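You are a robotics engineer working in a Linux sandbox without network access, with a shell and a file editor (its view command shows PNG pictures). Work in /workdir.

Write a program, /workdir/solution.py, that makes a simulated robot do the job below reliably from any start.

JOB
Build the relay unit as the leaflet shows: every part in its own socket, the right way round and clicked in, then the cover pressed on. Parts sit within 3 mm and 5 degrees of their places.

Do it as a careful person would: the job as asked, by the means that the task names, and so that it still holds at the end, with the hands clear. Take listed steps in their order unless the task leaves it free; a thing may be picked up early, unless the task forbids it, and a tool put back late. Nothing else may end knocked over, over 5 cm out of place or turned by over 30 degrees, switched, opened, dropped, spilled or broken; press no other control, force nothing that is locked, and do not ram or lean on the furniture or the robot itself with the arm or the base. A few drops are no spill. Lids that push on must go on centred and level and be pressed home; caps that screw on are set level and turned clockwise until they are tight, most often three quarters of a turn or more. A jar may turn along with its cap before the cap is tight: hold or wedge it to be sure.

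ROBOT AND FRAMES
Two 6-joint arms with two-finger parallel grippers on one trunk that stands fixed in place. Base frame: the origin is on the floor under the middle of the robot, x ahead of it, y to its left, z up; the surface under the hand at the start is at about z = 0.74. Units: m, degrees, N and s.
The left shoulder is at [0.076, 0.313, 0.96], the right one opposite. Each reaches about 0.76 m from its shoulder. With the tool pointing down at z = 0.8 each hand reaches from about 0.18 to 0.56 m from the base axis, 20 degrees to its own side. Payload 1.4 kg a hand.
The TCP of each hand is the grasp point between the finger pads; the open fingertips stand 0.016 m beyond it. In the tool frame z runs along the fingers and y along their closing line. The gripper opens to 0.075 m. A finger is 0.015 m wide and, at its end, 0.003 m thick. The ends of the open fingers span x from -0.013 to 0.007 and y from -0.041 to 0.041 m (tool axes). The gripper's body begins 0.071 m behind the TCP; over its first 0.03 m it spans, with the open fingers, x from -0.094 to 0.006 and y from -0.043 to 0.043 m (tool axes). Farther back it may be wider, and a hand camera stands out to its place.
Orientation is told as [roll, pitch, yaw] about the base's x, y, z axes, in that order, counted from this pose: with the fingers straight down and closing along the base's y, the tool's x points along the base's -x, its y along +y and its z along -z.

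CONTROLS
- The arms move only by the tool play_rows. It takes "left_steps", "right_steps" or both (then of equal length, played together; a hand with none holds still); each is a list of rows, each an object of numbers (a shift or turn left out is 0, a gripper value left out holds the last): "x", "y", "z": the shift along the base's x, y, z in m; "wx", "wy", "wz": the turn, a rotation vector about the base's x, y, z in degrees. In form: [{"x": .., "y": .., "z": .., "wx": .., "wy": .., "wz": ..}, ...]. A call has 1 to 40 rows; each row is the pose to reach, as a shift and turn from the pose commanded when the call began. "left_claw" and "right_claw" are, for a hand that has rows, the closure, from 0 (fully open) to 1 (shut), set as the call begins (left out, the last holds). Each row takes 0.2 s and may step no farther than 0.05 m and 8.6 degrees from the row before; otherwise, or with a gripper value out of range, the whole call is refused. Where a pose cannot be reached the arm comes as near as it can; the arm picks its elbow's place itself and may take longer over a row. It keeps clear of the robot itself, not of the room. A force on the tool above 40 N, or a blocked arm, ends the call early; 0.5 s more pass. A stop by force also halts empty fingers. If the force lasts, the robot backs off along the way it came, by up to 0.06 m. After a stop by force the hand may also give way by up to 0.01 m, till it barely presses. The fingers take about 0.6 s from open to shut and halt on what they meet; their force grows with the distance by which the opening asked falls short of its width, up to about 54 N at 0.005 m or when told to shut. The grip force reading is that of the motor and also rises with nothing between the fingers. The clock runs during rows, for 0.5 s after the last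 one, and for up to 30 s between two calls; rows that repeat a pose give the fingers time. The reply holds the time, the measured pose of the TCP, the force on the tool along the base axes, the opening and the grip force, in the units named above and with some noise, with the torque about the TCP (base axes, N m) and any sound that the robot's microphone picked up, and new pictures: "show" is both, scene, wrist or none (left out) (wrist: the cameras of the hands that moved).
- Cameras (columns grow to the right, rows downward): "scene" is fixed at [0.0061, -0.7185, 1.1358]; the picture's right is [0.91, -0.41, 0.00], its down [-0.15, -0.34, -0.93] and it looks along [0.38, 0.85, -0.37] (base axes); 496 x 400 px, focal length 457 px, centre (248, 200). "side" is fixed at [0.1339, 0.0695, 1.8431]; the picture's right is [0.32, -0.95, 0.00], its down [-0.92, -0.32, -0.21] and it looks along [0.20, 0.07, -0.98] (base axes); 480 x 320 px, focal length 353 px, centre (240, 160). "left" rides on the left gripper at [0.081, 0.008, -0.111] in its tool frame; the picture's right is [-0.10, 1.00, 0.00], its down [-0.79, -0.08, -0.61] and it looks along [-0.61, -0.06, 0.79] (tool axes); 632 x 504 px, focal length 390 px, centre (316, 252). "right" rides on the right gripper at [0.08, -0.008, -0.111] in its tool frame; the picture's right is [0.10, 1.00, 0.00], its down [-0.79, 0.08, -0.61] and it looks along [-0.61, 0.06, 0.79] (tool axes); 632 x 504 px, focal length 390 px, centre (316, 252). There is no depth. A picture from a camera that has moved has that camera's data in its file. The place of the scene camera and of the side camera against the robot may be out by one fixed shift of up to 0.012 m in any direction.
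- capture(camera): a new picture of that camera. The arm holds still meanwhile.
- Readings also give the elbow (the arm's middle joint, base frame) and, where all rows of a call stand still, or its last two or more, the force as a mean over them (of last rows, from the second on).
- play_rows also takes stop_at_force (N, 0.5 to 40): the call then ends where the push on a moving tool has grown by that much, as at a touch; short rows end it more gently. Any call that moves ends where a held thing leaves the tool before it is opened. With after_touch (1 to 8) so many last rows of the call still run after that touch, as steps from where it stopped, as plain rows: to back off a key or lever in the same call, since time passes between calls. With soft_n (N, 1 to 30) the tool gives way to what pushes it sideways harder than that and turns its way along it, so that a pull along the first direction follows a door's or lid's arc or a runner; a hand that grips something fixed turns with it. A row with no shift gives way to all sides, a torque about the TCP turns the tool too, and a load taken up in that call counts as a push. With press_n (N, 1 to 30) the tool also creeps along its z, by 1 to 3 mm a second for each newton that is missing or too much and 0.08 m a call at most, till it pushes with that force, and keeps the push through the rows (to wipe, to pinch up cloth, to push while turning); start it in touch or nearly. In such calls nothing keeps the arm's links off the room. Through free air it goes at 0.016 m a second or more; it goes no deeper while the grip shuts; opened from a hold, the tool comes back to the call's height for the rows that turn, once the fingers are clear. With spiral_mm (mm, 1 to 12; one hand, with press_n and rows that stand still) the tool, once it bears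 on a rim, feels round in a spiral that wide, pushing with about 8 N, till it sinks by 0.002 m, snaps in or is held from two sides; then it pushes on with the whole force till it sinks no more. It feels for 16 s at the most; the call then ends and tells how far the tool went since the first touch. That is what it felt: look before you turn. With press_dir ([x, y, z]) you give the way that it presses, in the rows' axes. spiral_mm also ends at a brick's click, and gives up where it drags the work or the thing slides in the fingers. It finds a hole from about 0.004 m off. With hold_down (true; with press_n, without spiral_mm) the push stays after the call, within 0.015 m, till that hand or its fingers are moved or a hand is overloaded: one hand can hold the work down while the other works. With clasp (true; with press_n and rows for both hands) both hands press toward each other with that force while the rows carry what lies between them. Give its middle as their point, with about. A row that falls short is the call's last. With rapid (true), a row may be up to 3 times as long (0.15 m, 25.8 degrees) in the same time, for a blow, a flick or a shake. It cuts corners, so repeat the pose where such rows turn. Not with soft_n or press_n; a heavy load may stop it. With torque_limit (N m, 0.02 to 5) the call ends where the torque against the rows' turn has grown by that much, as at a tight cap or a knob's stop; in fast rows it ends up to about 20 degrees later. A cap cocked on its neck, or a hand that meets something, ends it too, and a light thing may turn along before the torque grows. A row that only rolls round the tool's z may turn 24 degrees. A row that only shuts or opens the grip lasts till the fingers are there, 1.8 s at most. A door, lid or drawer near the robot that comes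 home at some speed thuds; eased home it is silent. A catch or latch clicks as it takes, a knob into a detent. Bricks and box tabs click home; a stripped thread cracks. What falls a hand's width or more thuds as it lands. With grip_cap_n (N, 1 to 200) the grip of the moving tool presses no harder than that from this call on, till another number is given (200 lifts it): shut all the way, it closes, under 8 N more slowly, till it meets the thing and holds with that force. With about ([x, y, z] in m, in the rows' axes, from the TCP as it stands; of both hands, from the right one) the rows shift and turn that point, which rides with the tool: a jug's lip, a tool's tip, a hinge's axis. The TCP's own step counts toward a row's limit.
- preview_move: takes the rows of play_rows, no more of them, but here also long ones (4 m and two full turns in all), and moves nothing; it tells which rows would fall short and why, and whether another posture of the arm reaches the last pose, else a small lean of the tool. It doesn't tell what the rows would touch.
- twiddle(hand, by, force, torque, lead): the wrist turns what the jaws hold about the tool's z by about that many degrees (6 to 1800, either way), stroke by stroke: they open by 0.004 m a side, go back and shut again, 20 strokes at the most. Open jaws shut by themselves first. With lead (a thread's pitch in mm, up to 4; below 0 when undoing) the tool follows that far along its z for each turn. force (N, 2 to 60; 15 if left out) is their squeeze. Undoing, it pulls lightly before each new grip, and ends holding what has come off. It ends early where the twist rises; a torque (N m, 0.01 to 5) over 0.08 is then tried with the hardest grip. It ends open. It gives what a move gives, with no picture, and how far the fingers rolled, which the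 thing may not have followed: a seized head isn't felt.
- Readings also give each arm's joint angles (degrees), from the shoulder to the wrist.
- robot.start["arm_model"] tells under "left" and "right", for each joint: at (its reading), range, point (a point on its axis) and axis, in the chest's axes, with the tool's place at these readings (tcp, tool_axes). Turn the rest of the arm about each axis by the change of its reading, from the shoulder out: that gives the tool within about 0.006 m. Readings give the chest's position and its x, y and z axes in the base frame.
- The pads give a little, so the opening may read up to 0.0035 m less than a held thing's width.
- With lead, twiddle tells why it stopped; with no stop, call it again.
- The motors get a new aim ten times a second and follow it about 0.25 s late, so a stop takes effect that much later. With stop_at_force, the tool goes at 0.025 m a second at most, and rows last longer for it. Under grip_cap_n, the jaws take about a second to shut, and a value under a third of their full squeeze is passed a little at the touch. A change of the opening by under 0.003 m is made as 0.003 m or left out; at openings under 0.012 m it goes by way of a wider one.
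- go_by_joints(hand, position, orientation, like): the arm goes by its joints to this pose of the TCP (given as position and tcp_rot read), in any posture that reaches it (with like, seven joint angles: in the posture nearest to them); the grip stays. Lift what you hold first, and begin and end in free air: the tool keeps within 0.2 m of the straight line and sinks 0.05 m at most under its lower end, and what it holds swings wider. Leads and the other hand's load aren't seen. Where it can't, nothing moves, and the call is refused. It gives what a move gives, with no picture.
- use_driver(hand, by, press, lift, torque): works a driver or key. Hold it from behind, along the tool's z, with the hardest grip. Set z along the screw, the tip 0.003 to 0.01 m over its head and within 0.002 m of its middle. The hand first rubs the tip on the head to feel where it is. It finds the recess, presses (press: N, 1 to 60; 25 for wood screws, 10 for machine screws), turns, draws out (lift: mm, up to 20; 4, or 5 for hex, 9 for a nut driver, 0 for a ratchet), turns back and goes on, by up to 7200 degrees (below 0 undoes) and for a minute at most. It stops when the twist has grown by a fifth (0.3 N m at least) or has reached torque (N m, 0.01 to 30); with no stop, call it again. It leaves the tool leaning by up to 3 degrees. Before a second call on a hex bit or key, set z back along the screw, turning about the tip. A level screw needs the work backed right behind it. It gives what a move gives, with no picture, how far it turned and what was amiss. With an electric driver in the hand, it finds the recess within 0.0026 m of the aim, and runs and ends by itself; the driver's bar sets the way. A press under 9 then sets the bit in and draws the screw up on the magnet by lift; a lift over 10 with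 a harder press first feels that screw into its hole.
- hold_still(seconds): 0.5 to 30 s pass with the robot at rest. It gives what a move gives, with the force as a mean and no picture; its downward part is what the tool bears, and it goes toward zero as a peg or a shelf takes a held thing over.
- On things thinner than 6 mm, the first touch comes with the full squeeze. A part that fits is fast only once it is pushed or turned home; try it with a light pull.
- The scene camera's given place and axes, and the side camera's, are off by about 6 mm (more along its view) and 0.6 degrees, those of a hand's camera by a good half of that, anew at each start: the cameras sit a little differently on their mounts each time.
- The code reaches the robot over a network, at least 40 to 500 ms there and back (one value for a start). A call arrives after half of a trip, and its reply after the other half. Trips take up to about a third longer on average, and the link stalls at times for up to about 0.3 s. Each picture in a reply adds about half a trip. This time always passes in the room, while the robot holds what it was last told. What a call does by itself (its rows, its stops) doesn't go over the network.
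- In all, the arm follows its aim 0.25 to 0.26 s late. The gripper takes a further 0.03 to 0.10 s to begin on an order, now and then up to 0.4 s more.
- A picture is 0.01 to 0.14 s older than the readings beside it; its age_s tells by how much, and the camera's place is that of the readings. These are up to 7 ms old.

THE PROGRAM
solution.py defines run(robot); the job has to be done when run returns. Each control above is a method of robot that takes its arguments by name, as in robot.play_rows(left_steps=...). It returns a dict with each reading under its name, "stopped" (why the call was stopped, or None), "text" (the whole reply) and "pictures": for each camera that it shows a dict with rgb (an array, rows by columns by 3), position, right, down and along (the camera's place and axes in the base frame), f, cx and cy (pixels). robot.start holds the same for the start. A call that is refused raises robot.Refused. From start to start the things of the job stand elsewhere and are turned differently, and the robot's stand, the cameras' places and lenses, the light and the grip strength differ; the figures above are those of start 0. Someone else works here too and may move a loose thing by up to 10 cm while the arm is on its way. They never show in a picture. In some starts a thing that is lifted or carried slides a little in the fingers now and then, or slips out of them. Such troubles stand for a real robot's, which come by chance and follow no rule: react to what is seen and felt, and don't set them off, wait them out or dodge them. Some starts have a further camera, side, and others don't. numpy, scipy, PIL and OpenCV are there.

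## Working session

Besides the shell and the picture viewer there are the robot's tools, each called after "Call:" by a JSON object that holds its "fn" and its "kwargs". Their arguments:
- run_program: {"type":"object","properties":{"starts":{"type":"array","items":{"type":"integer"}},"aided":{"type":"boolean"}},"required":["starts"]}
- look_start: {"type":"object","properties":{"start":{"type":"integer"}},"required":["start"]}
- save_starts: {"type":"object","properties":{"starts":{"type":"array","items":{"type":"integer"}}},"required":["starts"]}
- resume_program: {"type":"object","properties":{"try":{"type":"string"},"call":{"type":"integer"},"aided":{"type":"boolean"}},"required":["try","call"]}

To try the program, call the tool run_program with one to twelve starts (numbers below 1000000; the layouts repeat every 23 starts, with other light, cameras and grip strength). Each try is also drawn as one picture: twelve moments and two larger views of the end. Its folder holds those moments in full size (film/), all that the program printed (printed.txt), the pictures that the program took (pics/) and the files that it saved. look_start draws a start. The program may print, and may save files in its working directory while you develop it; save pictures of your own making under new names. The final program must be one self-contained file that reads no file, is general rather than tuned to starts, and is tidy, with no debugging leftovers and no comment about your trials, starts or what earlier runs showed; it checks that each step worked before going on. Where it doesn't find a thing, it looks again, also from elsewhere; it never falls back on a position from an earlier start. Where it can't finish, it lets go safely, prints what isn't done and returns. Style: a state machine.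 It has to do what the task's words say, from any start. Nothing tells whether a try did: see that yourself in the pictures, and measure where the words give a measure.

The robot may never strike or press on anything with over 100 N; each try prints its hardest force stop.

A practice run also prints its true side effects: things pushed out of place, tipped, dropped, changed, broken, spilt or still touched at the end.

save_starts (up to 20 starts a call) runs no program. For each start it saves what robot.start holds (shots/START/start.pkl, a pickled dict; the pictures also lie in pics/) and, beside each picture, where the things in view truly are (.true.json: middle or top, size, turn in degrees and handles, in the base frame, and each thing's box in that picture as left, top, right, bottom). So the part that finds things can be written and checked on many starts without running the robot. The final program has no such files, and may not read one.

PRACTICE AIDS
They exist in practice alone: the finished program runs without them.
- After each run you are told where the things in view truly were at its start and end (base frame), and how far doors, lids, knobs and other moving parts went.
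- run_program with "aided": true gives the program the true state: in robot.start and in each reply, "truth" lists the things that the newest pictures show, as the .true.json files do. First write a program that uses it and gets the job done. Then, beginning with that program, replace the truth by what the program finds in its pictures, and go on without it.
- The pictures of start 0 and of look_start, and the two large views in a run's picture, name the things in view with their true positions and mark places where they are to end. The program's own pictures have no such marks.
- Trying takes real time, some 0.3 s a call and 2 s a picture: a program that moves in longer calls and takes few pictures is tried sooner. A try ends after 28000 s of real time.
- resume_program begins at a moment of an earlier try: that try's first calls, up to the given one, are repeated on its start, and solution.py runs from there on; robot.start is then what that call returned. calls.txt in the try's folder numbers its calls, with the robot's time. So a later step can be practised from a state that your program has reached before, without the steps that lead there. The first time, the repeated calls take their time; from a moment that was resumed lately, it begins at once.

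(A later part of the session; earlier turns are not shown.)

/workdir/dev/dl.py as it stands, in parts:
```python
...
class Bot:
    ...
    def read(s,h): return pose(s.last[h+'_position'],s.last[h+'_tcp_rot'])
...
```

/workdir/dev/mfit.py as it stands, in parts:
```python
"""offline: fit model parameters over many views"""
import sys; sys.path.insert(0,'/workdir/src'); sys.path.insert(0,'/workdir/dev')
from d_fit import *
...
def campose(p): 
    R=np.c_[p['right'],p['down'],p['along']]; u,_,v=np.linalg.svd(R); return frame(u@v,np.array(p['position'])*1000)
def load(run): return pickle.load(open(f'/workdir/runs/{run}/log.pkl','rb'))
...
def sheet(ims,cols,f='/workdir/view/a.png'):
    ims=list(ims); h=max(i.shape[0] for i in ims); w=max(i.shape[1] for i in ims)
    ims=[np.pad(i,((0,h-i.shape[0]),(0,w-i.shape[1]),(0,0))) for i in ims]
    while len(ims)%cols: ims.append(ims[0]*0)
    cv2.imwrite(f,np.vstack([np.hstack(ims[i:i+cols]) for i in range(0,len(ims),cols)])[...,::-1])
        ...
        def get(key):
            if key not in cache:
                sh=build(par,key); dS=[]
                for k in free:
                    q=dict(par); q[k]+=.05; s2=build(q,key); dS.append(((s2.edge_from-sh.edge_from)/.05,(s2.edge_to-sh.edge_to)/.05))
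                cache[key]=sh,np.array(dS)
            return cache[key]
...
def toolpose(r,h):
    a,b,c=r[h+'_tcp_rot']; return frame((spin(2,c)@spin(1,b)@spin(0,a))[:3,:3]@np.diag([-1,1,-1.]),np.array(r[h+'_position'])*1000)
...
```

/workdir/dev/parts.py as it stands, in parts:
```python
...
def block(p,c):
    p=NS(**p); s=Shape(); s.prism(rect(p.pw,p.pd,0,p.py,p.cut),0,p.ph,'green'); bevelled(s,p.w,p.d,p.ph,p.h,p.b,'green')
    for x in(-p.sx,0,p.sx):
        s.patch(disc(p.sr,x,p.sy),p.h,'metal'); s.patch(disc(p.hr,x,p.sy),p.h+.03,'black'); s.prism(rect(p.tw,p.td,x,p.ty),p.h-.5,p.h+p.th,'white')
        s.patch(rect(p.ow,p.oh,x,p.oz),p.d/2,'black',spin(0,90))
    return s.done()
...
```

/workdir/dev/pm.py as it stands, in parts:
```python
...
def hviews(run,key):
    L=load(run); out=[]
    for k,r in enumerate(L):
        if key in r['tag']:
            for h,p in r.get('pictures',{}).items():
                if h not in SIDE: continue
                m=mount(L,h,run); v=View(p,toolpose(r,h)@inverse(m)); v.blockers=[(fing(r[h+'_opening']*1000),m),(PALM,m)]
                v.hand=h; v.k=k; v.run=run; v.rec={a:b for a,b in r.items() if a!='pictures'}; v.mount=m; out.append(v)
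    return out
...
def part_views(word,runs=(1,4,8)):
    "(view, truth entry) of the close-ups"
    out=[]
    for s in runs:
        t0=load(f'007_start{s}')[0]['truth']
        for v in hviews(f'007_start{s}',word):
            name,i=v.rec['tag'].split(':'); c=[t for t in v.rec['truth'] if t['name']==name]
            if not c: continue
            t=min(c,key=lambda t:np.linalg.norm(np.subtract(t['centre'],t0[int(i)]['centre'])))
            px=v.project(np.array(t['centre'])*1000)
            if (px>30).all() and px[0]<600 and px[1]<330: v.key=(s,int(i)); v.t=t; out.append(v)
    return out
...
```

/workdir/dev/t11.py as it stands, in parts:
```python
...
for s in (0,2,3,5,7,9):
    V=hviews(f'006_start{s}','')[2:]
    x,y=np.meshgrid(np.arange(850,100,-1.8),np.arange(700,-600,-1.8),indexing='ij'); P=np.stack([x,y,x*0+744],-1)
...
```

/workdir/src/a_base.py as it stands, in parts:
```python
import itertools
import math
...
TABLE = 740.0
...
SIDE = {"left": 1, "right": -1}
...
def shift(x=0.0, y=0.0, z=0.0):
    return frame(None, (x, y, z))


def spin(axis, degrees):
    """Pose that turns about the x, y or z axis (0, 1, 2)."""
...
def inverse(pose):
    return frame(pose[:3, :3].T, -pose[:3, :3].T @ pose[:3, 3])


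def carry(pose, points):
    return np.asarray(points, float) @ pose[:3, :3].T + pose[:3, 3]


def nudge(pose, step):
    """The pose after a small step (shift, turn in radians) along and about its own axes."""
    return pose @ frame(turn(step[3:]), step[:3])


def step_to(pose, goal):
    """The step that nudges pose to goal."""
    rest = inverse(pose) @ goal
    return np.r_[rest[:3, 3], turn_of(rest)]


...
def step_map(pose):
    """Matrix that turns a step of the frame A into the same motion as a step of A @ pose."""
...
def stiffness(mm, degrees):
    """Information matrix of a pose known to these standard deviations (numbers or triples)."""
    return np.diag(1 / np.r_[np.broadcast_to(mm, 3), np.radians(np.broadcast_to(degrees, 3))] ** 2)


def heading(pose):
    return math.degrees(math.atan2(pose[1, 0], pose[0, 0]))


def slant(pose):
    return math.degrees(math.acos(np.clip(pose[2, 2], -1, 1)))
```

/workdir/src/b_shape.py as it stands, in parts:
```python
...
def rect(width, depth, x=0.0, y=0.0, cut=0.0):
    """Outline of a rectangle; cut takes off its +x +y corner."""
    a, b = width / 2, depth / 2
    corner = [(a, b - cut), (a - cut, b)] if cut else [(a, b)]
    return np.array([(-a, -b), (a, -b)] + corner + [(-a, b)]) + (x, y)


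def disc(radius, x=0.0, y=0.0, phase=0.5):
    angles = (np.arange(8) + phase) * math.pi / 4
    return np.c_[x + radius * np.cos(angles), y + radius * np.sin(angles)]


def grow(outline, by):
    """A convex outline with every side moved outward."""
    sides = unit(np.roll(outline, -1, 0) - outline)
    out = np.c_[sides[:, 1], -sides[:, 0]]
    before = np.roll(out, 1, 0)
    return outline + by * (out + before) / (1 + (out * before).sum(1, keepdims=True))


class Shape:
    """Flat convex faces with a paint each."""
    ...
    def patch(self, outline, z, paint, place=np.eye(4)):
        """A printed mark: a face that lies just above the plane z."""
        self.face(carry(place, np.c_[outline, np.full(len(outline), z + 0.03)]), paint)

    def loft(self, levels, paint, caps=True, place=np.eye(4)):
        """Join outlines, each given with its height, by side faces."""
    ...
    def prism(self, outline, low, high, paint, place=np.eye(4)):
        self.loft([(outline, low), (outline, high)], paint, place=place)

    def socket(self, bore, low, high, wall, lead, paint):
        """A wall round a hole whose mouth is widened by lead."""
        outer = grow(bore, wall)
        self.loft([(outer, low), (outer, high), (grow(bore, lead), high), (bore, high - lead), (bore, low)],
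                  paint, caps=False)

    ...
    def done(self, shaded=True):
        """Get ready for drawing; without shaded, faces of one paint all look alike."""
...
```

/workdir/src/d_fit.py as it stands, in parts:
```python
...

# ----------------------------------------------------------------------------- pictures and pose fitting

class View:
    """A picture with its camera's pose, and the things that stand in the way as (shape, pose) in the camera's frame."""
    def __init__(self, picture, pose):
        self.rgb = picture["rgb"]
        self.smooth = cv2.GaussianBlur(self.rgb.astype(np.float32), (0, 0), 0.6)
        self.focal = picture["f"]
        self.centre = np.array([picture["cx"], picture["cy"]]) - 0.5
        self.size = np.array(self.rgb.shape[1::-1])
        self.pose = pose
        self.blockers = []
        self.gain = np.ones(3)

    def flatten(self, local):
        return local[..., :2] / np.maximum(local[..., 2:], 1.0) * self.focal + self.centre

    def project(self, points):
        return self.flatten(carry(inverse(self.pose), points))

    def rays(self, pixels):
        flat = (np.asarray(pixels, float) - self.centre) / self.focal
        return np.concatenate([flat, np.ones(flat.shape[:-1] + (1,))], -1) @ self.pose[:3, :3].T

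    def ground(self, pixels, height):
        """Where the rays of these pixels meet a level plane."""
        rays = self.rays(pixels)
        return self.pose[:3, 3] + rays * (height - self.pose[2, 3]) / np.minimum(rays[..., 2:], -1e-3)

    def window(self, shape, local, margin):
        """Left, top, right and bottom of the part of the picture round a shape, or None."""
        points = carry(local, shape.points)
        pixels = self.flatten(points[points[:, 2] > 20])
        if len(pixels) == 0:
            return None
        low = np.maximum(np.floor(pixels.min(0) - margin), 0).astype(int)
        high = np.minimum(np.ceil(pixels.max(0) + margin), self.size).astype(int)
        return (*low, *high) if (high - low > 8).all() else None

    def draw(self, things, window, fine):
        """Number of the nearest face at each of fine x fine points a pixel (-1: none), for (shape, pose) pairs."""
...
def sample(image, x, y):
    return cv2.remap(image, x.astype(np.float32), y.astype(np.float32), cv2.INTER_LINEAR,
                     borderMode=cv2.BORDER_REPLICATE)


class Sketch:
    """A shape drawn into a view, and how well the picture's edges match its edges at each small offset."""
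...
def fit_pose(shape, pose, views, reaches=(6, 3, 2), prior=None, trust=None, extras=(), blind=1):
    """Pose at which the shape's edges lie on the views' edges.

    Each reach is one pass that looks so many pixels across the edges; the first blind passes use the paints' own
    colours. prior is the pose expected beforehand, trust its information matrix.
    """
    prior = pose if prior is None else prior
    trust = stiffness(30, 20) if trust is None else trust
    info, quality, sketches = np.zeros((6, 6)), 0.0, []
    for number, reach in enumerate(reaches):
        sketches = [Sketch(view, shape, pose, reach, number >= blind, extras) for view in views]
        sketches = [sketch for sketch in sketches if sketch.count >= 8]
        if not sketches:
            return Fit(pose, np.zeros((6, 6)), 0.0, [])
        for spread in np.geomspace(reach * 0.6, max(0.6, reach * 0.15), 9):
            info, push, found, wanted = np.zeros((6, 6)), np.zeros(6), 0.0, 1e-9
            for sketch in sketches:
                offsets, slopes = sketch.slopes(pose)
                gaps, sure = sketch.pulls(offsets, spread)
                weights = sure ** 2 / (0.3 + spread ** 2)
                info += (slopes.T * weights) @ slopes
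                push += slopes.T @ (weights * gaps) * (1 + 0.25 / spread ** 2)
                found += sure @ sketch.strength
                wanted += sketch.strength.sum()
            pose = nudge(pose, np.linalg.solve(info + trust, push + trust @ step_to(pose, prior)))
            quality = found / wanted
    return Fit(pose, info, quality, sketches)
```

View /workdir/view/a.png

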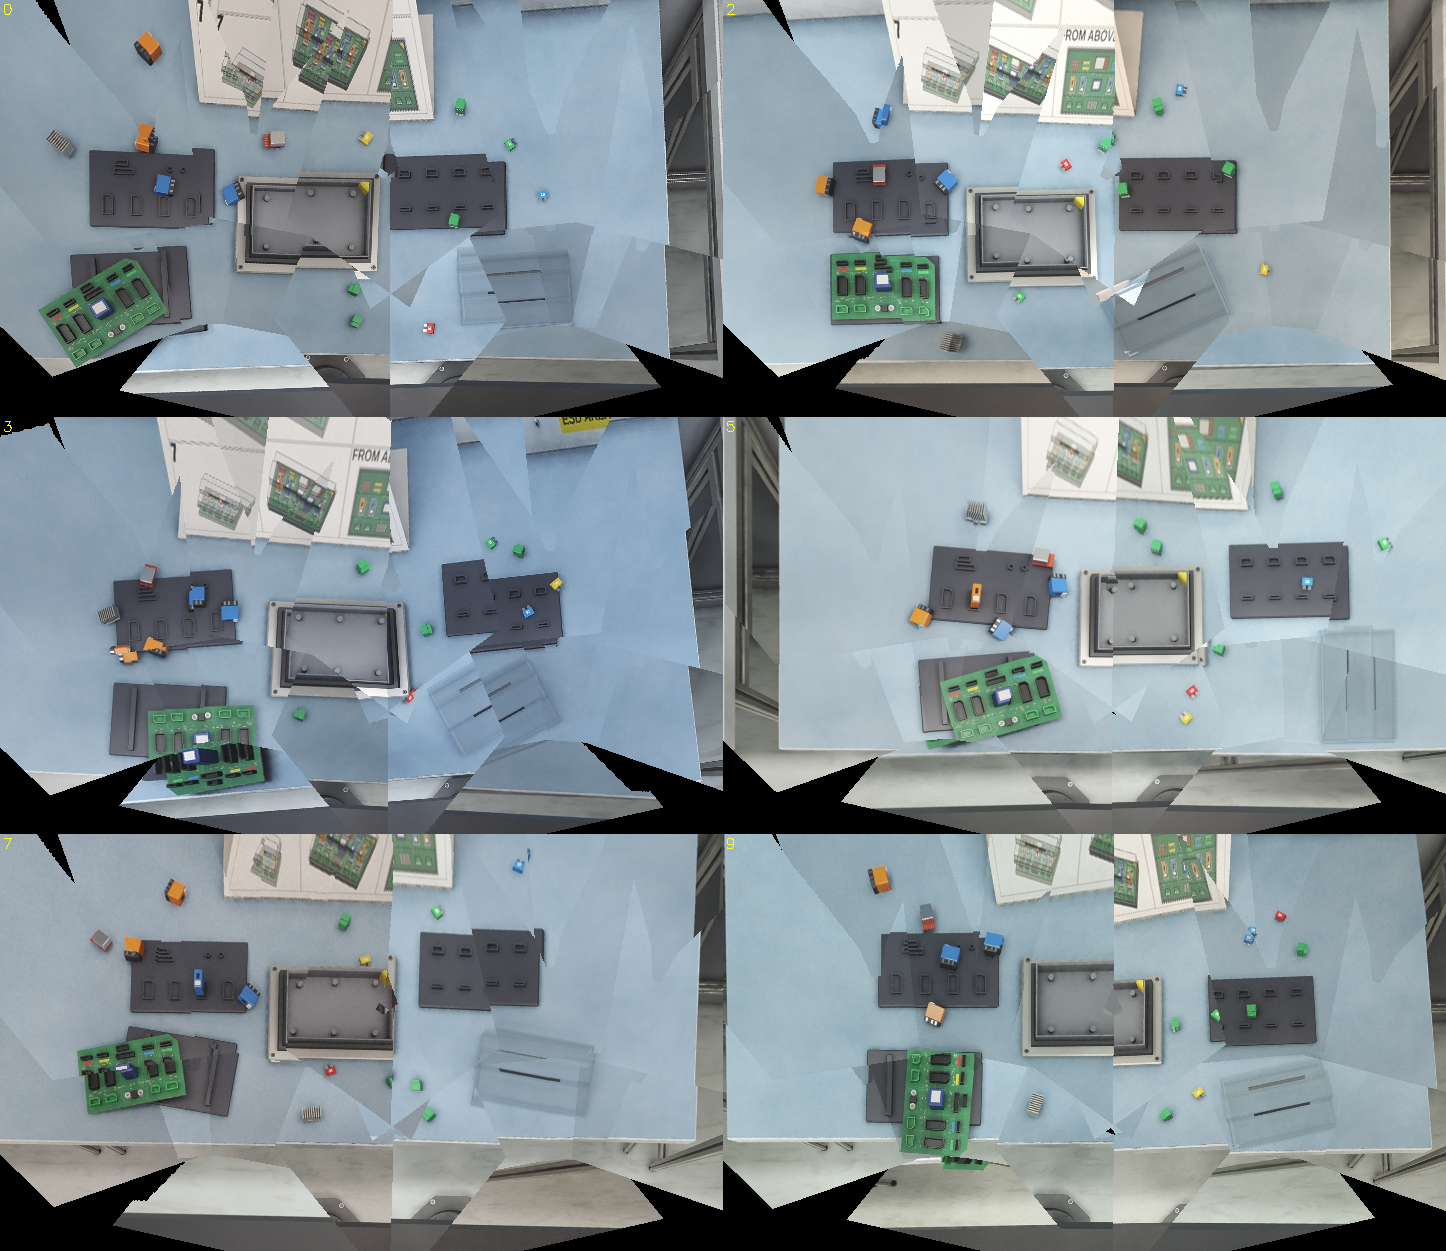

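```bash
cd /workdir; python - <<'E'
import json
p=json.load(open('dev/par_fing.json'))
zs=[p['zt'],p['zt']-1.5,6,-4,-14,-26,-38,-50,-58,-64]
for i,z in enumerate(zs): print([round(v,1) for v in (z+16-p['zt'],p[f'xf{i}']+2,p[f'xb{i}']+2,p[f'yi{i}'],p[f'yo{i}'])])
E
cat > src/c_models.py <<'E'
from b_shape import *

# ----------------------------------------------------------------------------- the things of the job

PAINT = {
    "black": (45, 45, 48), "finger": (62, 62, 64), "floor": (130, 130, 138), "post": (135, 135, 143),
    "wall": (92, 92, 102), "frame": (62, 62, 68), "plate": (185, 185, 185), "screw": (105, 105, 108),
    "key": (205, 190, 70), "tray": (80, 80, 95), "pocket": (70, 70, 82), "pcb": (55, 125, 75), "navy": (65, 80, 160),
    "white": (225, 225, 228), "metal": (175, 180, 185), "fin": (190, 192, 195), "shade": (75, 78, 82),
    "green": (75, 175, 100), "blue": (65, 125, 210), "orange": (215, 130, 55), "red": (205, 60, 60),
    "yellow": (215, 195, 65), "gold": (205, 185, 120), "paper": (225, 225, 222),
}
COLUMNS = (-72.0, -41.0, 41.0, 72.0)
FUSE_COLOURS = ("red", "yellow", "blue", "green")
RELAY_COLOURS = ("orange", "blue", "blue", "orange")

# Cross-sections of a finger from its tip back: z, front x, back x, inner y, outer y (tool frame, y from the pad).
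FINGER = np.array([
    (16.0, 6.5, -3.8, 0.0, 0.6), (14.5, 7.5, -5.5, 0.0, 1.7), (7.9, 7.9, -11.5, 0.0, 2.7), (-2.1, 7.9, -19.9, 0.0, 4.5),
    (-12.1, 7.9, -27.5, 0.0, 6.1), (-24.1, 8.2, -38.5, 1.0, 10.7), (-36.1, 8.2, -49.5, 1.4, 15.8),
    (-48.1, 8.2, -66.8, 1.8, 20.9), (-56.1, 9.0, -85.8, 2.2, 22.7), (-62.1, 8.4, -91.7, 1.5, 22.8)])
OPEN = 75.0


@functools.lru_cache(maxsize=64)
def fingers_shape(opening):
    shape = Shape()
    for side in (-1, 1):
        shape.loft([(rect(front - back, outer - inner, (front + back) / 2, side * (opening + inner + outer) / 2), z)
                    for z, front, back, inner, outer in FINGER[::-1]], "finger")
    return shape.done(shaded=False)


def palm_shape():
    shape = Shape()
    shape.prism(rect(102, 130, -41), -93, -59, "finger")
    return shape.done(shaded=False)


def nest_shape():
    """The housing in its nest; the origin is under its middle, and its key is at +x +y."""
    shape, plate = Shape(), rect(239.8, 169.9)
    shape.loft([(plate, 0), (plate, 5.7), (grow(plate, -1.9), 7.6)], "plate")
    for x, y in itertools.product((-112.1, 112.1), (-77.1, 77.1)):
        shape.prism(disc(4.2, x, y), 7.6, 8.8, "screw")
    frame_out, gap, wall, bore = rect(208.8, 138.7), rect(196.6, 126.5), rect(192.0, 122.1), rect(184.5, 114.5)
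    shape.loft([(frame_out, 7.6), (frame_out, 16.5), (gap, 16.5), (gap, 7.6)], "frame", caps=False)
    shape.patch(gap, 7.6, "black")
    shape.loft([(wall, 7.6), (wall, 27.6), (grow(bore, 1.9), 27.6), (bore, 25.3), (bore, 12)], "wall", caps=False)
    shape.patch(bore, 12, "floor")
    for x, y in itertools.product((-70, 0, 70), (-44, 44)):
        shape.prism(disc(5.1, x, y), 12, 18.7, "post")
    foot, top = (np.array([(x, y - cut), (x, y), (x - cut, y)]) for x, y, cut in ((92.2, 57.2, 13.9), (92.7, 57.7, 11.6)))
    shape.loft([(foot, 12), (foot, 24.8), (top, 27.65)], "key")
    return shape.done()


def board_shape():
    """The board; the origin is in the middle of the sheet's top face, and its cut corner is at +x +y."""
    shape = Shape()
    shape.prism(rect(184, 114, cut=14.7), -1.9, 0, "pcb")
    black = [(rect(29.4, 5.4, 0, 32), 6.2, 1.8, 0.6), (rect(17.4, 5.4, -4, 46), 6.2, 1.8, 0.6)]
    for x, colour in zip(COLUMNS, FUSE_COLOURS):
        black += [(rect(14.2, 30, x, 0, 3.9), 8.1, 1.6, 0.5), (rect(15.5, 2.4, x, 39), 7.1, 2.0, 0.8)]
        shape.patch(rect(18.4, 4.8, x, 30.2), 0, colour)
        shape.socket(rect(16.1, 9, x, -41, 2.8), 0, 7.05, 2.0, 1.0, "green")
    for bore, high, wall, lead in black:
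        shape.socket(bore, 0, high, wall, lead, "black")
        shape.patch(bore, 0, "frame")
    shape.block(27.9, 23.9, -1.3, 23.9, 1.3, "navy")
    shape.patch(rect(18.4, 14.4), 23.9, "white")
    for x in (-11.5, 11.5):
        shape.socket(disc(2.4, x, -41), 0, 5.3, 2.4, 0.7, "white")
        shape.patch(disc(2.4, x, -41), 0, "metal")
    shape.prism(rect(10, 11.8, 0, -41), 0, 5, "black")
    return shape.done()


PALM, NEST, BOARD = palm_shape(), nest_shape(), board_shape()
E
python - <<'E'
s=open('/workdir/src/a_base.py').read()
s=s.replace("import itertools","import functools\nimport itertools"); open('/workdir/src/a_base.py','w').write(s)
s=open('/workdir/src/b_shape.py').read()
s=s.replace('''    def socket(self''','''    def block(self, width, depth, low, high, bevel, paint):
        """A box with bevelled edges."""
        def ring(a, b, cut):
            half = np.array([(cut - a, -b), (a - cut, -b), (a, cut - b), (a, b - cut)])
            return np.r_[half, -half]

        inner, outer = ring(width / 2 - bevel, depth / 2 - bevel, 0.02), ring(width / 2, depth / 2, bevel)
        self.loft([(inner, low), (outer, low + bevel), (outer, high - bevel), (inner, high)], paint)

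    def socket(self''')
open('/workdir/src/b_shape.py','w').write(s)
s=open('/workdir/src/d_fit.py').read()
s=s.replace('''        self.gain = np.ones(3)
''','''        self.gain = np.ones(3)
        self.smaller = {}

    def shrunk(self, times):
        """The same view with so many times fewer rows and columns."""
        if times == 1:
            return self
        if times not in self.smaller:
            width, height = self.size // times
            rgb = cv2.resize(self.rgb[:height * times, :width * times], (width, height), interpolation=cv2.INTER_AREA)
            cx, cy = (self.centre + 0.5) / times
            self.smaller[times] = View({"rgb": rgb, "f": self.focal / times, "cx": cx, "cy": cy}, None)
        small = self.smaller[times]
        small.pose, small.blockers, small.gain = self.pose, self.blockers, self.gain
        return small
''')
s=s.replace('''        sketches = [Sketch(view, shape, pose, reach, number >= blind, extras) for view in views]
''','''        times = math.ceil(reach / 6)
        reach /= times
        sketches = [Sketch(view.shrunk(times), shape, pose, reach, number >= blind, extras) for view in views]
''')
open('/workdir/src/d_fit.py','w').write(s)
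E
cat > src/e_arm.py <<'E'
from d_fit import *

# ----------------------------------------------------------------------------- the arms

LOW_LIMIT = np.array([-148.0, -88.0, 2.0, -88.0, -88.0, -118.0])
HIGH_LIMIT = np.array([148.0, 118.0, 175.0, 88.0, 88.0, 118.0])
JOINT_AXES = ((2, 1), (1, 1), (1, 1), (1, 1), (0, -1), (2, 1))
JOINT_PLACES = ((60, 300, 960), (20, 0, 0), (0, 0, 264), (-60, 0, 245), (0, 0, 74), (0, 0, 0))
TOOL_PLACE = np.array([44.0, 0.0, 166.3])
LINK_MASSES = ((1, (0, 0, 132), 1.2), (2, (-50, 0, 125), 1.0), (3, (0, 0, 60), 0.45), (4, (0, 0, 10), 0.4),
               (5, (0, 0, 70), 0.7))
STEP_UNITS = np.r_[np.ones(3), np.full(3, math.pi / 180)]


def shoulder(hand):
    return np.array(JOINT_PLACES[0], float) * (1, SIDE[hand], 1)


def spins(axis, degrees):
    """spin for an array of angles."""
    c, s = np.cos(np.radians(degrees)), np.sin(np.radians(degrees))
    i, j = (axis + 1) % 3, (axis + 2) % 3
    poses = np.tile(np.eye(4), np.shape(degrees) + (1, 1))
    poses[..., i, i], poses[..., i, j], poses[..., j, i], poses[..., j, j] = c, -s, s, c
    return poses


def links(hand, joints):
    """Poses of the six links and of the tool, for one set of joint angles or an array of them."""
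    poses, pose = [], np.eye(4)
    for number, ((axis, sign), place) in enumerate(zip(JOINT_AXES, JOINT_PLACES)):
        pose = pose @ shift(*(place if number else shoulder(hand))) @ spins(axis, sign * joints[..., number])
        poses.append(pose)
    return poses + [pose @ shift(*TOOL_PLACE)]


def joints_for(hand, poses):
    """Joint angles for tool poses; the elbow's angle is 0 where they are out of reach."""
    rot = poses[..., :3, :3]
    wrist = poses[..., :3, 3] - rot @ TOOL_PLACE - shoulder(hand)
    pan = np.degrees(np.arctan2(wrist[..., 1], wrist[..., 0]))
    local = spins(2, -pan)[..., :3, :3] @ rot
    sway = np.degrees(np.arcsin(np.clip(local[..., 1, 2], -1, 1)))
    pitch = (np.degrees(np.arctan2(local[..., 0, 2], local[..., 2, 2])) + 45) % 360 - 45
    rest = (spins(0, sway) @ spins(1, -pitch))[..., :3, :3] @ local
    roll = np.degrees(np.arctan2(rest[..., 1, 0], rest[..., 0, 0]))
    out = np.hypot(wrist[..., 0], wrist[..., 1]) - 20 - 74 * np.sin(np.radians(pitch))
    up = wrist[..., 2] - 74 * np.cos(np.radians(pitch))
    upper, fore = 264.0, math.hypot(60, 245)
    cosine = (out ** 2 + up ** 2 - upper ** 2 - fore ** 2) / (2 * upper * fore)
    bend = np.arccos(np.clip(cosine, -1, 1))
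    lift = np.degrees(np.arctan2(out, up) - np.arctan2(fore * np.sin(bend), upper + fore * np.cos(bend)))
    elbow = np.degrees(bend + math.atan2(60, 245))
    return np.stack([pan, lift, np.where(cosine < 1, elbow, 0), pitch - lift - elbow, sway, roll], -1)


def jacobian(chain):
    """Step of the tool for one degree of each joint."""
    axes = np.array([sign * link[:3, axis] for link, (axis, sign) in zip(chain, JOINT_AXES)])
    levers = chain[-1][:3, 3] - np.array([link[:3, 3] for link in chain[:6]])
    rot = chain[-1][:3, :3]
    return np.c_[np.cross(axes, levers) @ rot, axes @ rot].T * (math.pi / 180)


def gravity_torques(chain):
    """Torque of the links' weight about each joint, in N m."""
    axes = np.array([sign * link[:3, axis] for link, (axis, sign) in zip(chain, JOINT_AXES)])
    points = np.array([link[:3, 3] for link in chain[:6]])
    torques = np.zeros(6)
    for number, place, mass in LINK_MASSES:
        levers = carry(chain[number], place) - points[:number + 1]
        torques[:number + 1] += (levers[:, 0] * axes[:number + 1, 1] - levers[:, 1] * axes[:number + 1, 0]) * mass * 0.00981
    return torques


class Calibration:
    """How the tools' true poses differ from their readings, learnt from sightings of things that stand still.

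    Each arm has an offset and a give under gravity in every joint, and small errors at its foot and at its tool.
    """

    SPREAD = np.r_[1.5, 1.0, 1.0, 2.5, 2.0, 3.0, 0.01, 0.1, 0.3, 0.5, 0.6, 0.1,
                   1.0, 1.0, 1.5, 0.3, 0.3, 0.2, 1.0, 0.5, 1.5, 0.3, 0.3, 0.3]
    USUAL_GIVE = np.array([0.0, 0.03, 0.1, 0.45, 0.5, 0.0])
    ON_TABLE = np.array([30.0, 30.0, 1.0, 0.1, 0.1, 10.0])
    NOISE = np.linalg.inv(stiffness(0.5, 0.12))

    def __init__(self):
        self.errors = {hand: np.zeros(24) for hand in SIDE}
        self.marks, self.guesses, self.sightings = {}, {}, []

    def joint_errors(self, hand, torques):
        return self.errors[hand][:6] + (self.USUAL_GIVE + self.errors[hand][6:12]) * torques

    def true_pose(self, hand, joints):
        errors, foot = self.errors[hand], shift(*shoulder(hand))
        tool = links(hand, joints + self.joint_errors(hand, gravity_torques(links(hand, joints))))[-1]
        return nudge(nudge(foot, errors[12:18] * STEP_UNITS) @ inverse(foot) @ tool, errors[18:] * STEP_UNITS)

    def reading_for(self, hand, pose):
        """The reading at which the tool truly has this pose."""
        errors, foot = self.errors[hand], shift(*shoulder(hand))
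        plain = foot @ inverse(nudge(foot, errors[12:18] * STEP_UNITS)) @ nudge(pose, -errors[18:] * STEP_UNITS)
        joints = joints_for(hand, plain)
        if joints[2] == 0:
            return plain
        return links(hand, joints - self.joint_errors(hand, gravity_torques(links(hand, joints))))[-1]

    def slopes(self, hand, joints):
        """Step of the true tool by each of the arm's errors."""
        chain = links(hand, joints)
        moves = jacobian(chain)
        foot = step_map(shift(*-shoulder(hand)) @ chain[-1]) * STEP_UNITS
        return np.c_[moves, moves * gravity_torques(chain), foot, np.diag(STEP_UNITS)]

    def add_mark(self, name, pose):
        """Name a thing that stands level on the table."""
        self.marks[name] = self.guesses[name] = shift(pose[0, 3], pose[1, 3], TABLE) @ spin(2, heading(pose))

    def sight(self, name, view, fit):
        """Note where a view showed a mark."""
        weight = np.linalg.inv(4 * np.linalg.inv(fit.info + stiffness(50, 30)) + self.NOISE)
        self.sightings.append((name, view.hand, view.joints, inverse(view.tool) @ fit.pose, weight,
                               self.slopes(view.hand, view.joints)))

    def solve(self, rounds=3):
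        hands, names = list(SIDE), list(self.marks)
        spread = np.concatenate([self.SPREAD] * 2 + [self.ON_TABLE * STEP_UNITS] * len(names))
        for number in range(rounds):
            now = np.concatenate([self.errors[hand] for hand in hands]
                                 + [step_to(self.guesses[name], self.marks[name]) for name in names])
            normal, push = np.diag(1 / spread ** 2), -now / spread ** 2
            for name, hand, joints, seen, weight, slopes in self.sightings:
                miss = step_to(self.marks[name], self.true_pose(hand, joints) @ seen)
                rows, first, mark = np.zeros((6, len(now))), 24 * hands.index(hand), 48 + 6 * names.index(name)
                rows[:, first:first + 24], rows[:, mark:mark + 6] = step_map(seen) @ slopes, -np.eye(6)
                weight = weight / (1 + (miss @ weight @ miss) / 30 * (number > 0))
                normal += rows.T @ weight @ rows
                push -= rows.T @ weight @ miss
            change = np.linalg.solve(normal, push)
            for i, hand in enumerate(hands):
                self.errors[hand] = self.errors[hand] + change[24 * i:24 * i + 24]
            for i, name in enumerate(names):
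                self.marks[name] = nudge(self.marks[name], change[48 + 6 * i:54 + 6 * i])
E
cat > dev/off.py <<'E'
"""offline helpers for the real modules"""
import sys; sys.path.insert(0,'/workdir/src'); sys.path.insert(0,'/workdir/dev')
from e_arm import *
from mfit import load,overlay,sheet,label,bundle2,campose,toolpose,start_of
import pickle,time
SC=1/STEP_UNITS
def mount_of(r,h):
    pri=inverse(campose(r['pictures'][h]))@toolpose(r,h); v=View(r['pictures'][h],np.eye(4)); v.blockers=[(PALM,pri)]
    return max((fit_pose(fingers_shape(75),pri@shift(dx,dy),[v],(14,7,3,2),pri,stiffness(3,.3),blind=0) for dx in(-3,0,3) for dy in(-3,0,3)),key=lambda f:f.quality).pose
def hviews(run,key='',cal=None):
    L=load(run); out=[]; M={h:mount_of(L[0],h) for h in SIDE}; cal=cal or Calibration()
    for k,r in enumerate(L):
        if key in r['tag']:
            for h,p in r.get('pictures',{}).items():
                if h not in SIDE: continue
                v=View(p,None); m=v.mount=M[h]; v.blockers=[(fingers_shape(round(r[h+'_opening']*2000)/2),m),(PALM,m)]
                v.hand=h; v.k=k; v.joints=joints_for(h,toolpose(r,h)); v.rec={a:b for a,b in r.items() if a!='pictures'}; repose(v,cal); out.append(v)
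    return out
def repose(v,cal): v.tool=cal.true_pose(v.hand,v.joints); v.pose=v.tool@inverse(v.mount)
E
cd dev; cat > t12.py <<'E'
from off import *
for s,c in ((1,(445,7,-91)),(4,(495,9,-92)),(8,(437,40,-89.5))):
    V=hviews(f'007_start{s}','nest'); cal=Calibration(); cal.add_mark('nest',shift(c[0],c[1])@spin(2,c[2])); Q=[];Q0=[]; t=time.time()
    for v in V:
        Q0.append(fit_pose(NEST,cal.guesses['nest'],[v],(24,12,6,3,2)).quality)
        repose(v,cal); f=fit_pose(NEST,cal.marks['nest'],[v],(24,12,6,3,2)); Q.append(f.quality)
        if f.quality>.78: cal.sight('nest',v,f); cal.solve()
    print(s,time.time()-t,np.sort(Q0)[:12],np.sort(Q)[:12],sep='\n'); E=np.array([step_to(cal.marks[n],cal.true_pose(h,j)@seen)*SC for n,h,j,seen,*_ in cal.sightings]); print(E.std(0),cal.marks['nest'][:3,3],heading(cal.marks['nest']),slant(cal.marks['nest'])); print(cal.errors['left']); print(cal.errors['right'])
    cal.sightings=[]; pickle.dump(cal,open(f'cal7_{s}.pkl','wb'))
E
time python t12.py
```

```text
[16.0, 6.9, -3.8, 0, -0.2]
[14.5, 7.5, -5.5, 0, 1.7]
[7.9, 7.9, -11.5, 0, 2.7]
[-2.1, 7.9, -19.8, 0, 4.5]
[-12.1, 7.9, -27.5, 0, 6.1]
[-24.1, 8.3, -38.5, 1.0, 10.7]
[-36.1, 8.3, -49.5, 1.4, 15.8]
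[-48.1, 8.1, -66.8, 1.8, 20.9]
[-56.1, 9.3, -85.8, 2.2, 22.7]
[-62.1, 8.4, -91.7, 1.3, 22.8]
1
11.201282739639282
[0.34 0.38 0.38 0.38 0.39 0.39 0.4  0.4  0.41 0.42 0.44 0.44]
[0.4  0.44 0.47 0.68 0.69 0.7  0.71 0.72 0.73 0.75 0.76 0.78]
[0.65 0.5  0.32 0.14 0.09 0.1 ] [436.16  -8.63 741.1 ] -91.18651825408514 0.11700948829489269
[-1.02 -0.24  0.07 -1.88 -0.47 -0.64  0.    0.01 -0.17  0.09 -0.28 -0.   -0.07  1.3  -0.87  0.47 -0.3  -0.02  0.16  0.12 -1.17 -0.   -0.09 -0.04]
[-1.77 -0.39 -0.2   1.19  1.06  1.25  0.    0.01 -0.08  0.01  0.32 -0.    0.26 -1.17 -1.65 -0.39 -0.13 -0.03 -0.13 -0.17 -0.35 -0.12 -0.02  0.06]
4
7.078204154968262
[0.27 0.31 0.31 0.35 0.35 0.36 0.38 0.38 0.38 0.38 0.39 0.41]
[0.27 0.31 0.31 0.35 0.36 0.38 0.39 0.41 0.42 0.43 0.43 0.44]
[1.2  1.62 1.34 0.29 0.25 0.11] [486.62 -10.91 740.47] -91.6705365509563 0.10299300562808365
[-1.25  0.42  0.15 -3.39  0.26 -2.92  0.   -0.09  0.06 -0.6  -0.28  0.   -0.01  0.13  0.01  0.17 -0.22 -0.02 -0.64 -0.02  0.03 -0.04 -0.36 -0.02]
[-1.92  0.42 -0.25  1.13  1.36 -1.71  0.   -0.   -0.08 -0.22 -0.07 -0.    0.16 -0.02 -1.11 -0.5  -0.47 -0.03  0.51 -0.05 -0.71  0.11  0.04 -0.  ]
8
6.952613353729248
[0.44 0.45 0.48 0.5  0.51 0.53 0.54 0.56 0.58 0.58 0.58 0.59]
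[0.39 0.45 0.55 0.55 0.56 0.57 0.58 0.6  0.6  0.61 0.65 0.65]
[0.52 0.45 0.44 0.08 0.09 0.09] [426.38  49.13 740.76] -89.90809036033255 0.09755187919418323
[ 0.97 -0.41  0.33  1.08 -1.99 -1.59  0.    0.02 -0.01  0.09 -0.33 -0.    0.09  0.27  0.46  0.36 -0.38  0.02 -0.14  0.11 -0.14 -0.02 -0.15 -0.05]
[-0.13  0.04 -0.72  2.29  0.69 -3.77  0.    0.01 -0.11  0.03  0.16  0.   -0.06 -0.22 -1.54 -0.33 -0.18 -0.    0.51  0.08  0.12  0.1   0.01 -0.06]
real	0m28.532s
user	0m27.839s
sys	0m0.694s
```

```bash
cd /workdir; sed -i 's/1.0, 1.0, 1.5, 0.3, 0.3, 0.2, 1.0, 0.5, 1.5, 0.3, 0.3, 0.3\]/1.0, 1.0, 1.5, 0.5, 0.5, 0.2, 1.0, 0.5, 1.5, 0.3, 0.3, 0.3]/' src/e_arm.py
python - <<'E'
s=open('/workdir/src/d_fit.py').read()
s=s.replace('''    def window(self''','''    def free(self):
        """Mask of the pixels that no blocker covers."""
        small = self.shrunk(4)
        mask = cv2.erode((small.draw(self.blockers, (0, 0, *small.size), 1) < 0).astype(np.uint8), None)
        return cv2.resize(mask, self.size.tolist(), interpolation=cv2.INTER_NEAREST)

    def window(self''')
open('/workdir/src/d_fit.py','w').write(s)
E
cat > src/f_bench.py <<'E'
from e_arm import *

# ----------------------------------------------------------------------------- finding the large things

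MAT = np.array([160.0, 185.0, 205.0])


def mosaic(views, height=TABLE + 8, cell=3.0):
    """The bench as a camera far above it would see it, pieced together from views."""
    size = (round(1440 / cell), round(720 / cell))
    above = shift(500, 50, height + 10000) @ spin(2, -90) @ spin(0, 180)
    camera = {"rgb": np.zeros(size[::-1] + (3,), np.uint8), "f": 10000 / cell, "cx": size[0] / 2, "cy": size[1] / 2}
    points = View(camera, above).ground(np.stack(np.meshgrid(*map(np.arange, size)), -1), height)
    total, weights = np.tile(MAT * 1e-4, size[::-1] + (1,)), np.full(size[::-1], 1e-4)
    for view in views:
        local = carry(inverse(view.pose), points)
        x, y = np.moveaxis(view.flatten(local), -1, 0)
        distance = np.linalg.norm(local, axis=2)
        weight = ((view.pose[2, 3] - height) / distance) ** 6 * (local[..., 2] > 50)
        weight *= cv2.remap(view.free(), x.astype(np.float32), y.astype(np.float32), cv2.INTER_NEAREST)
        colours = sample(view.smooth, x, y)
        bluish = (weight > 0.02) & (colours[..., 2] > 1.08 * colours[..., 0]) & (colours[..., 1] > 100)
        if bluish.sum() > 200:
            total += colours * (MAT / np.median(colours[bluish], 0) * weight[..., None])
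            weights += weight
    camera["rgb"] = np.clip(total / weights[..., None], 0, 255).astype(np.uint8)
    return View(camera, above)


def search_mosaic(plan, shape, near, radius, headings):
    """The level pose, within radius of near, at which a shape looks most like the mosaic, and how much it does."""
    best = (-1.0, None)
    for angle in headings:
        pose = shift(near[0], near[1], near[2]) @ spin(2, angle)
        sketch = Sketch(plan, shape, pose, 1, False)
        if sketch.window is None:
            continue
        template = sketch.drawn[..., :3] + (1 - sketch.drawn[..., 3:] / 255) * MAT.astype(np.float32)
        left, top, right, bottom = sketch.window
        play = round(radius / 10000 * plan.focal)
        padded = cv2.copyMakeBorder(plan.smooth, *[play] * 4, cv2.BORDER_REPLICATE)
        scores = cv2.matchTemplate(padded[top:bottom + 2 * play, left:right + 2 * play], template, cv2.TM_CCOEFF_NORMED)
        _, score, _, spot = cv2.minMaxLoc(scores)
        if score > best[0]:
            pose[:3, 3] = plan.ground(plan.project(pose[:3, 3]) + spot - play, near[2])
            best = (score, pose)
    return best[::-1]


def share_seen(view, shape, pose):
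    """Share of a shape's corners that lie in the free part of a picture."""
    x, y = view.project(carry(pose, shape.points)).astype(int).T
    inside = (x >= 0) & (x < view.size[0]) & (y >= 0) & (y < view.size[1])
    return view.free()[y[inside], x[inside]].sum() / len(x)


def fit_widely(shape, pose, view, mm, degrees, good, tries=12):
    """Fit from several starts round a pose, until one is good."""
    best, chance = None, np.random.default_rng(0)
    for number in range(tries):
        step = chance.normal(size=6) * np.r_[mm, mm, mm / 2, degrees, degrees, degrees] * STEP_UNITS * (number > 0)
        start = best.pose if number % 3 == 2 else pose
        fit = fit_pose(shape, nudge(start, step), [view], (24, 12, 6, 3, 2), pose, stiffness(4 * mm, 4 * degrees), blind=2)
        if best is None or fit.quality > best.quality:
            best = fit
        if best.quality > good:
            break
    return best
E
sed -i 's/from e_arm import/from f_bench import/' dev/off.py; cd dev; cat > t13.py <<'E'
from off import *
ims=[]
for s in range(12):
    V=hviews(f'006_start{s}')[2:]; cal=Calibration(); t=time.time(); Q=[]
    for h in SIDE:
        W=[v for v in V if v.hand==h]; pose,sc=search_mosaic(mosaic(W),NEST,(490,50,740),160,range(-102,-77,4)); Q.append(f'{h} {sc:.2f} {pose[:2,3].round()} {heading(pose):.0f}')
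        if 'nest' not in cal.marks: cal.add_mark('nest',pose)
        first=True
        for sh,v in sorted(((share_seen(v,NEST,pose),v) for v in W),key=lambda a:-a[0]):
            if sh<.4: break
            repose(v,cal); f=fit_widely(NEST,pose if first else cal.marks['nest'],v,6,2,.8); Q.append(f'{sh:.1f}/{f.quality:.2f}')
            if f.quality>.76: cal.sight('nest',v,f); cal.solve(); first=False
    E=np.array([step_to(cal.marks[n],cal.true_pose(h,j)@seen)*SC for n,h,j,seen,*_ in cal.sightings])
    print(s,'%.1f'%(time.time()-t),*Q,'|',E.std(0)[:3],cal.marks['nest'][:2,3],'%.1f'%heading(cal.marks['nest']))
    for v in V: repose(v,cal)
    pickle.dump(cal,open(f'cal6_{s}.pkl','wb'))
    if s<2: ims.append(mosaic(V,cell=1.1).rgb)
sheet(ims,1)
E
time python t13.py
```

```text
0 6.5 left 0.71 [436. 158.] -86 0.9/0.86 0.9/0.81 0.9/0.81 0.8/0.81 0.6/0.83 0.5/0.85 0.4/0.76 right 0.68 [ 481. -109.] -90 0.9/0.61 0.8/0.58 0.8/0.62 0.7/0.56 0.7/0.62 0.5/0.61 0.4/0.59 | [0.56 0.93 1.35] [419.75 142.49] -90.6
1 0.9 left 0.73 [421.  11.] -90 0.9/0.82 0.8/0.85 0.5/0.86 0.5/0.85 right 0.69 [433.  -1.] -90 0.9/0.84 0.8/0.85 0.6/0.86 0.5/0.85 | [0.58 0.77 1.18] [435.29  -6.62] -91.1
2 1.5 left 0.79 [421. 146.] -90 0.9/0.83 0.9/0.88 0.8/0.83 0.7/0.78 0.6/0.87 0.5/0.88 0.4/0.81 right 0.65 [427. 140.] -90 0.9/0.84 | [0.62 2.32 3.73] [438.76 150.53] -90.4
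3 1.4 left 0.80 [424.  95.] -90 0.9/0.83 0.9/0.83 0.9/0.83 0.8/0.84 0.6/0.79 right 0.70 [418.  74.] -86 0.9/0.82 0.5/0.82 0.5/0.84 | [0.87 1.31 2.86] [433.38 109.61] -89.0
4 2.0 left 0.72 [460.  11.] -90 0.9/0.74 0.9/0.90 0.6/0.88 0.6/0.86 0.4/0.87 right 0.78 [487.  -1.] -90 0.9/0.82 0.9/0.88 0.8/0.88 0.6/0.87 0.4/0.89 | [0.69 1.01 0.79] [484.69 -12.7 ] -91.6
5 0.9 left 0.78 [478. -58.] -90 0.9/0.84 0.8/0.91 0.5/0.90 0.4/0.89 right 0.83 [481. -46.] -90 0.9/0.83 0.8/0.90 0.8/0.90 0.8/0.90 0.5/0.91 | [0.6  1.24 1.21] [476.85 -50.97] -90.3
6 0.9 left 0.79 [460. -55.] -94 1.0/0.84 0.6/0.89 0.5/0.88 0.4/0.87 right 0.71 [493. -43.] -86 0.9/0.81 0.8/0.87 0.8/0.88 0.7/0.89 0.5/0.88 | [0.86 1.7  1.43] [474.69 -61.42] -91.8
7 1.7 left 0.83 [517. 101.] -90 0.9/0.85 0.9/0.89 0.8/0.89 0.8/0.69 0.7/0.84 0.6/0.88 right 0.61 [541. 104.] -94 0.8/0.91 0.8/0.86 0.5/0.90 | [0.62 0.95 0.77] [535.76  92.55] -91.0
8 1.8 left 0.71 [433.  53.] -90 0.8/0.82 0.8/0.83 0.8/0.77 0.6/0.83 0.5/0.83 right 0.65 [445.  53.] -94 1.0/0.84 0.6/0.82 0.5/0.85 0.4/0.86 | [0.7  1.05 1.48] [425.07  49.94] -89.9
9 1.9 left 0.81 [529.  44.] -90 0.8/0.89 0.8/0.68 0.8/0.88 0.8/0.82 0.7/0.87 0.5/0.87 right 0.61 [484.   5.] -86 0.9/0.85 0.9/0.90 0.6/0.89 0.6/0.87 0.4/0.86 | [1.13 1.34 1.93] [539.69  71.78] -87.6
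10 1.7 left 0.74 [529.  44.] -90 0.8/0.86 0.8/0.76 0.8/0.86 0.8/0.80 0.7/0.84 0.5/0.86 right 0.66 [523.  44.] -90 0.8/0.88 0.8/0.81 0.6/0.87 0.4/0.83 | [0.56 1.52 1.16] [529.51  56.65] -89.4
11 1.0 left 0.72 [487. -58.] -86 0.9/0.82 0.8/0.87 0.5/0.87 0.4/0.86 right 0.79 [475. -55.] -90 0.9/0.89 0.9/0.82 0.9/0.89 0.7/0.89 0.5/0.89 | [0.69 1.52 1.46] [483.11 -43.55] -89.0
real	0m34.569s
user	0m34.201s
sys	0m0.352s
```

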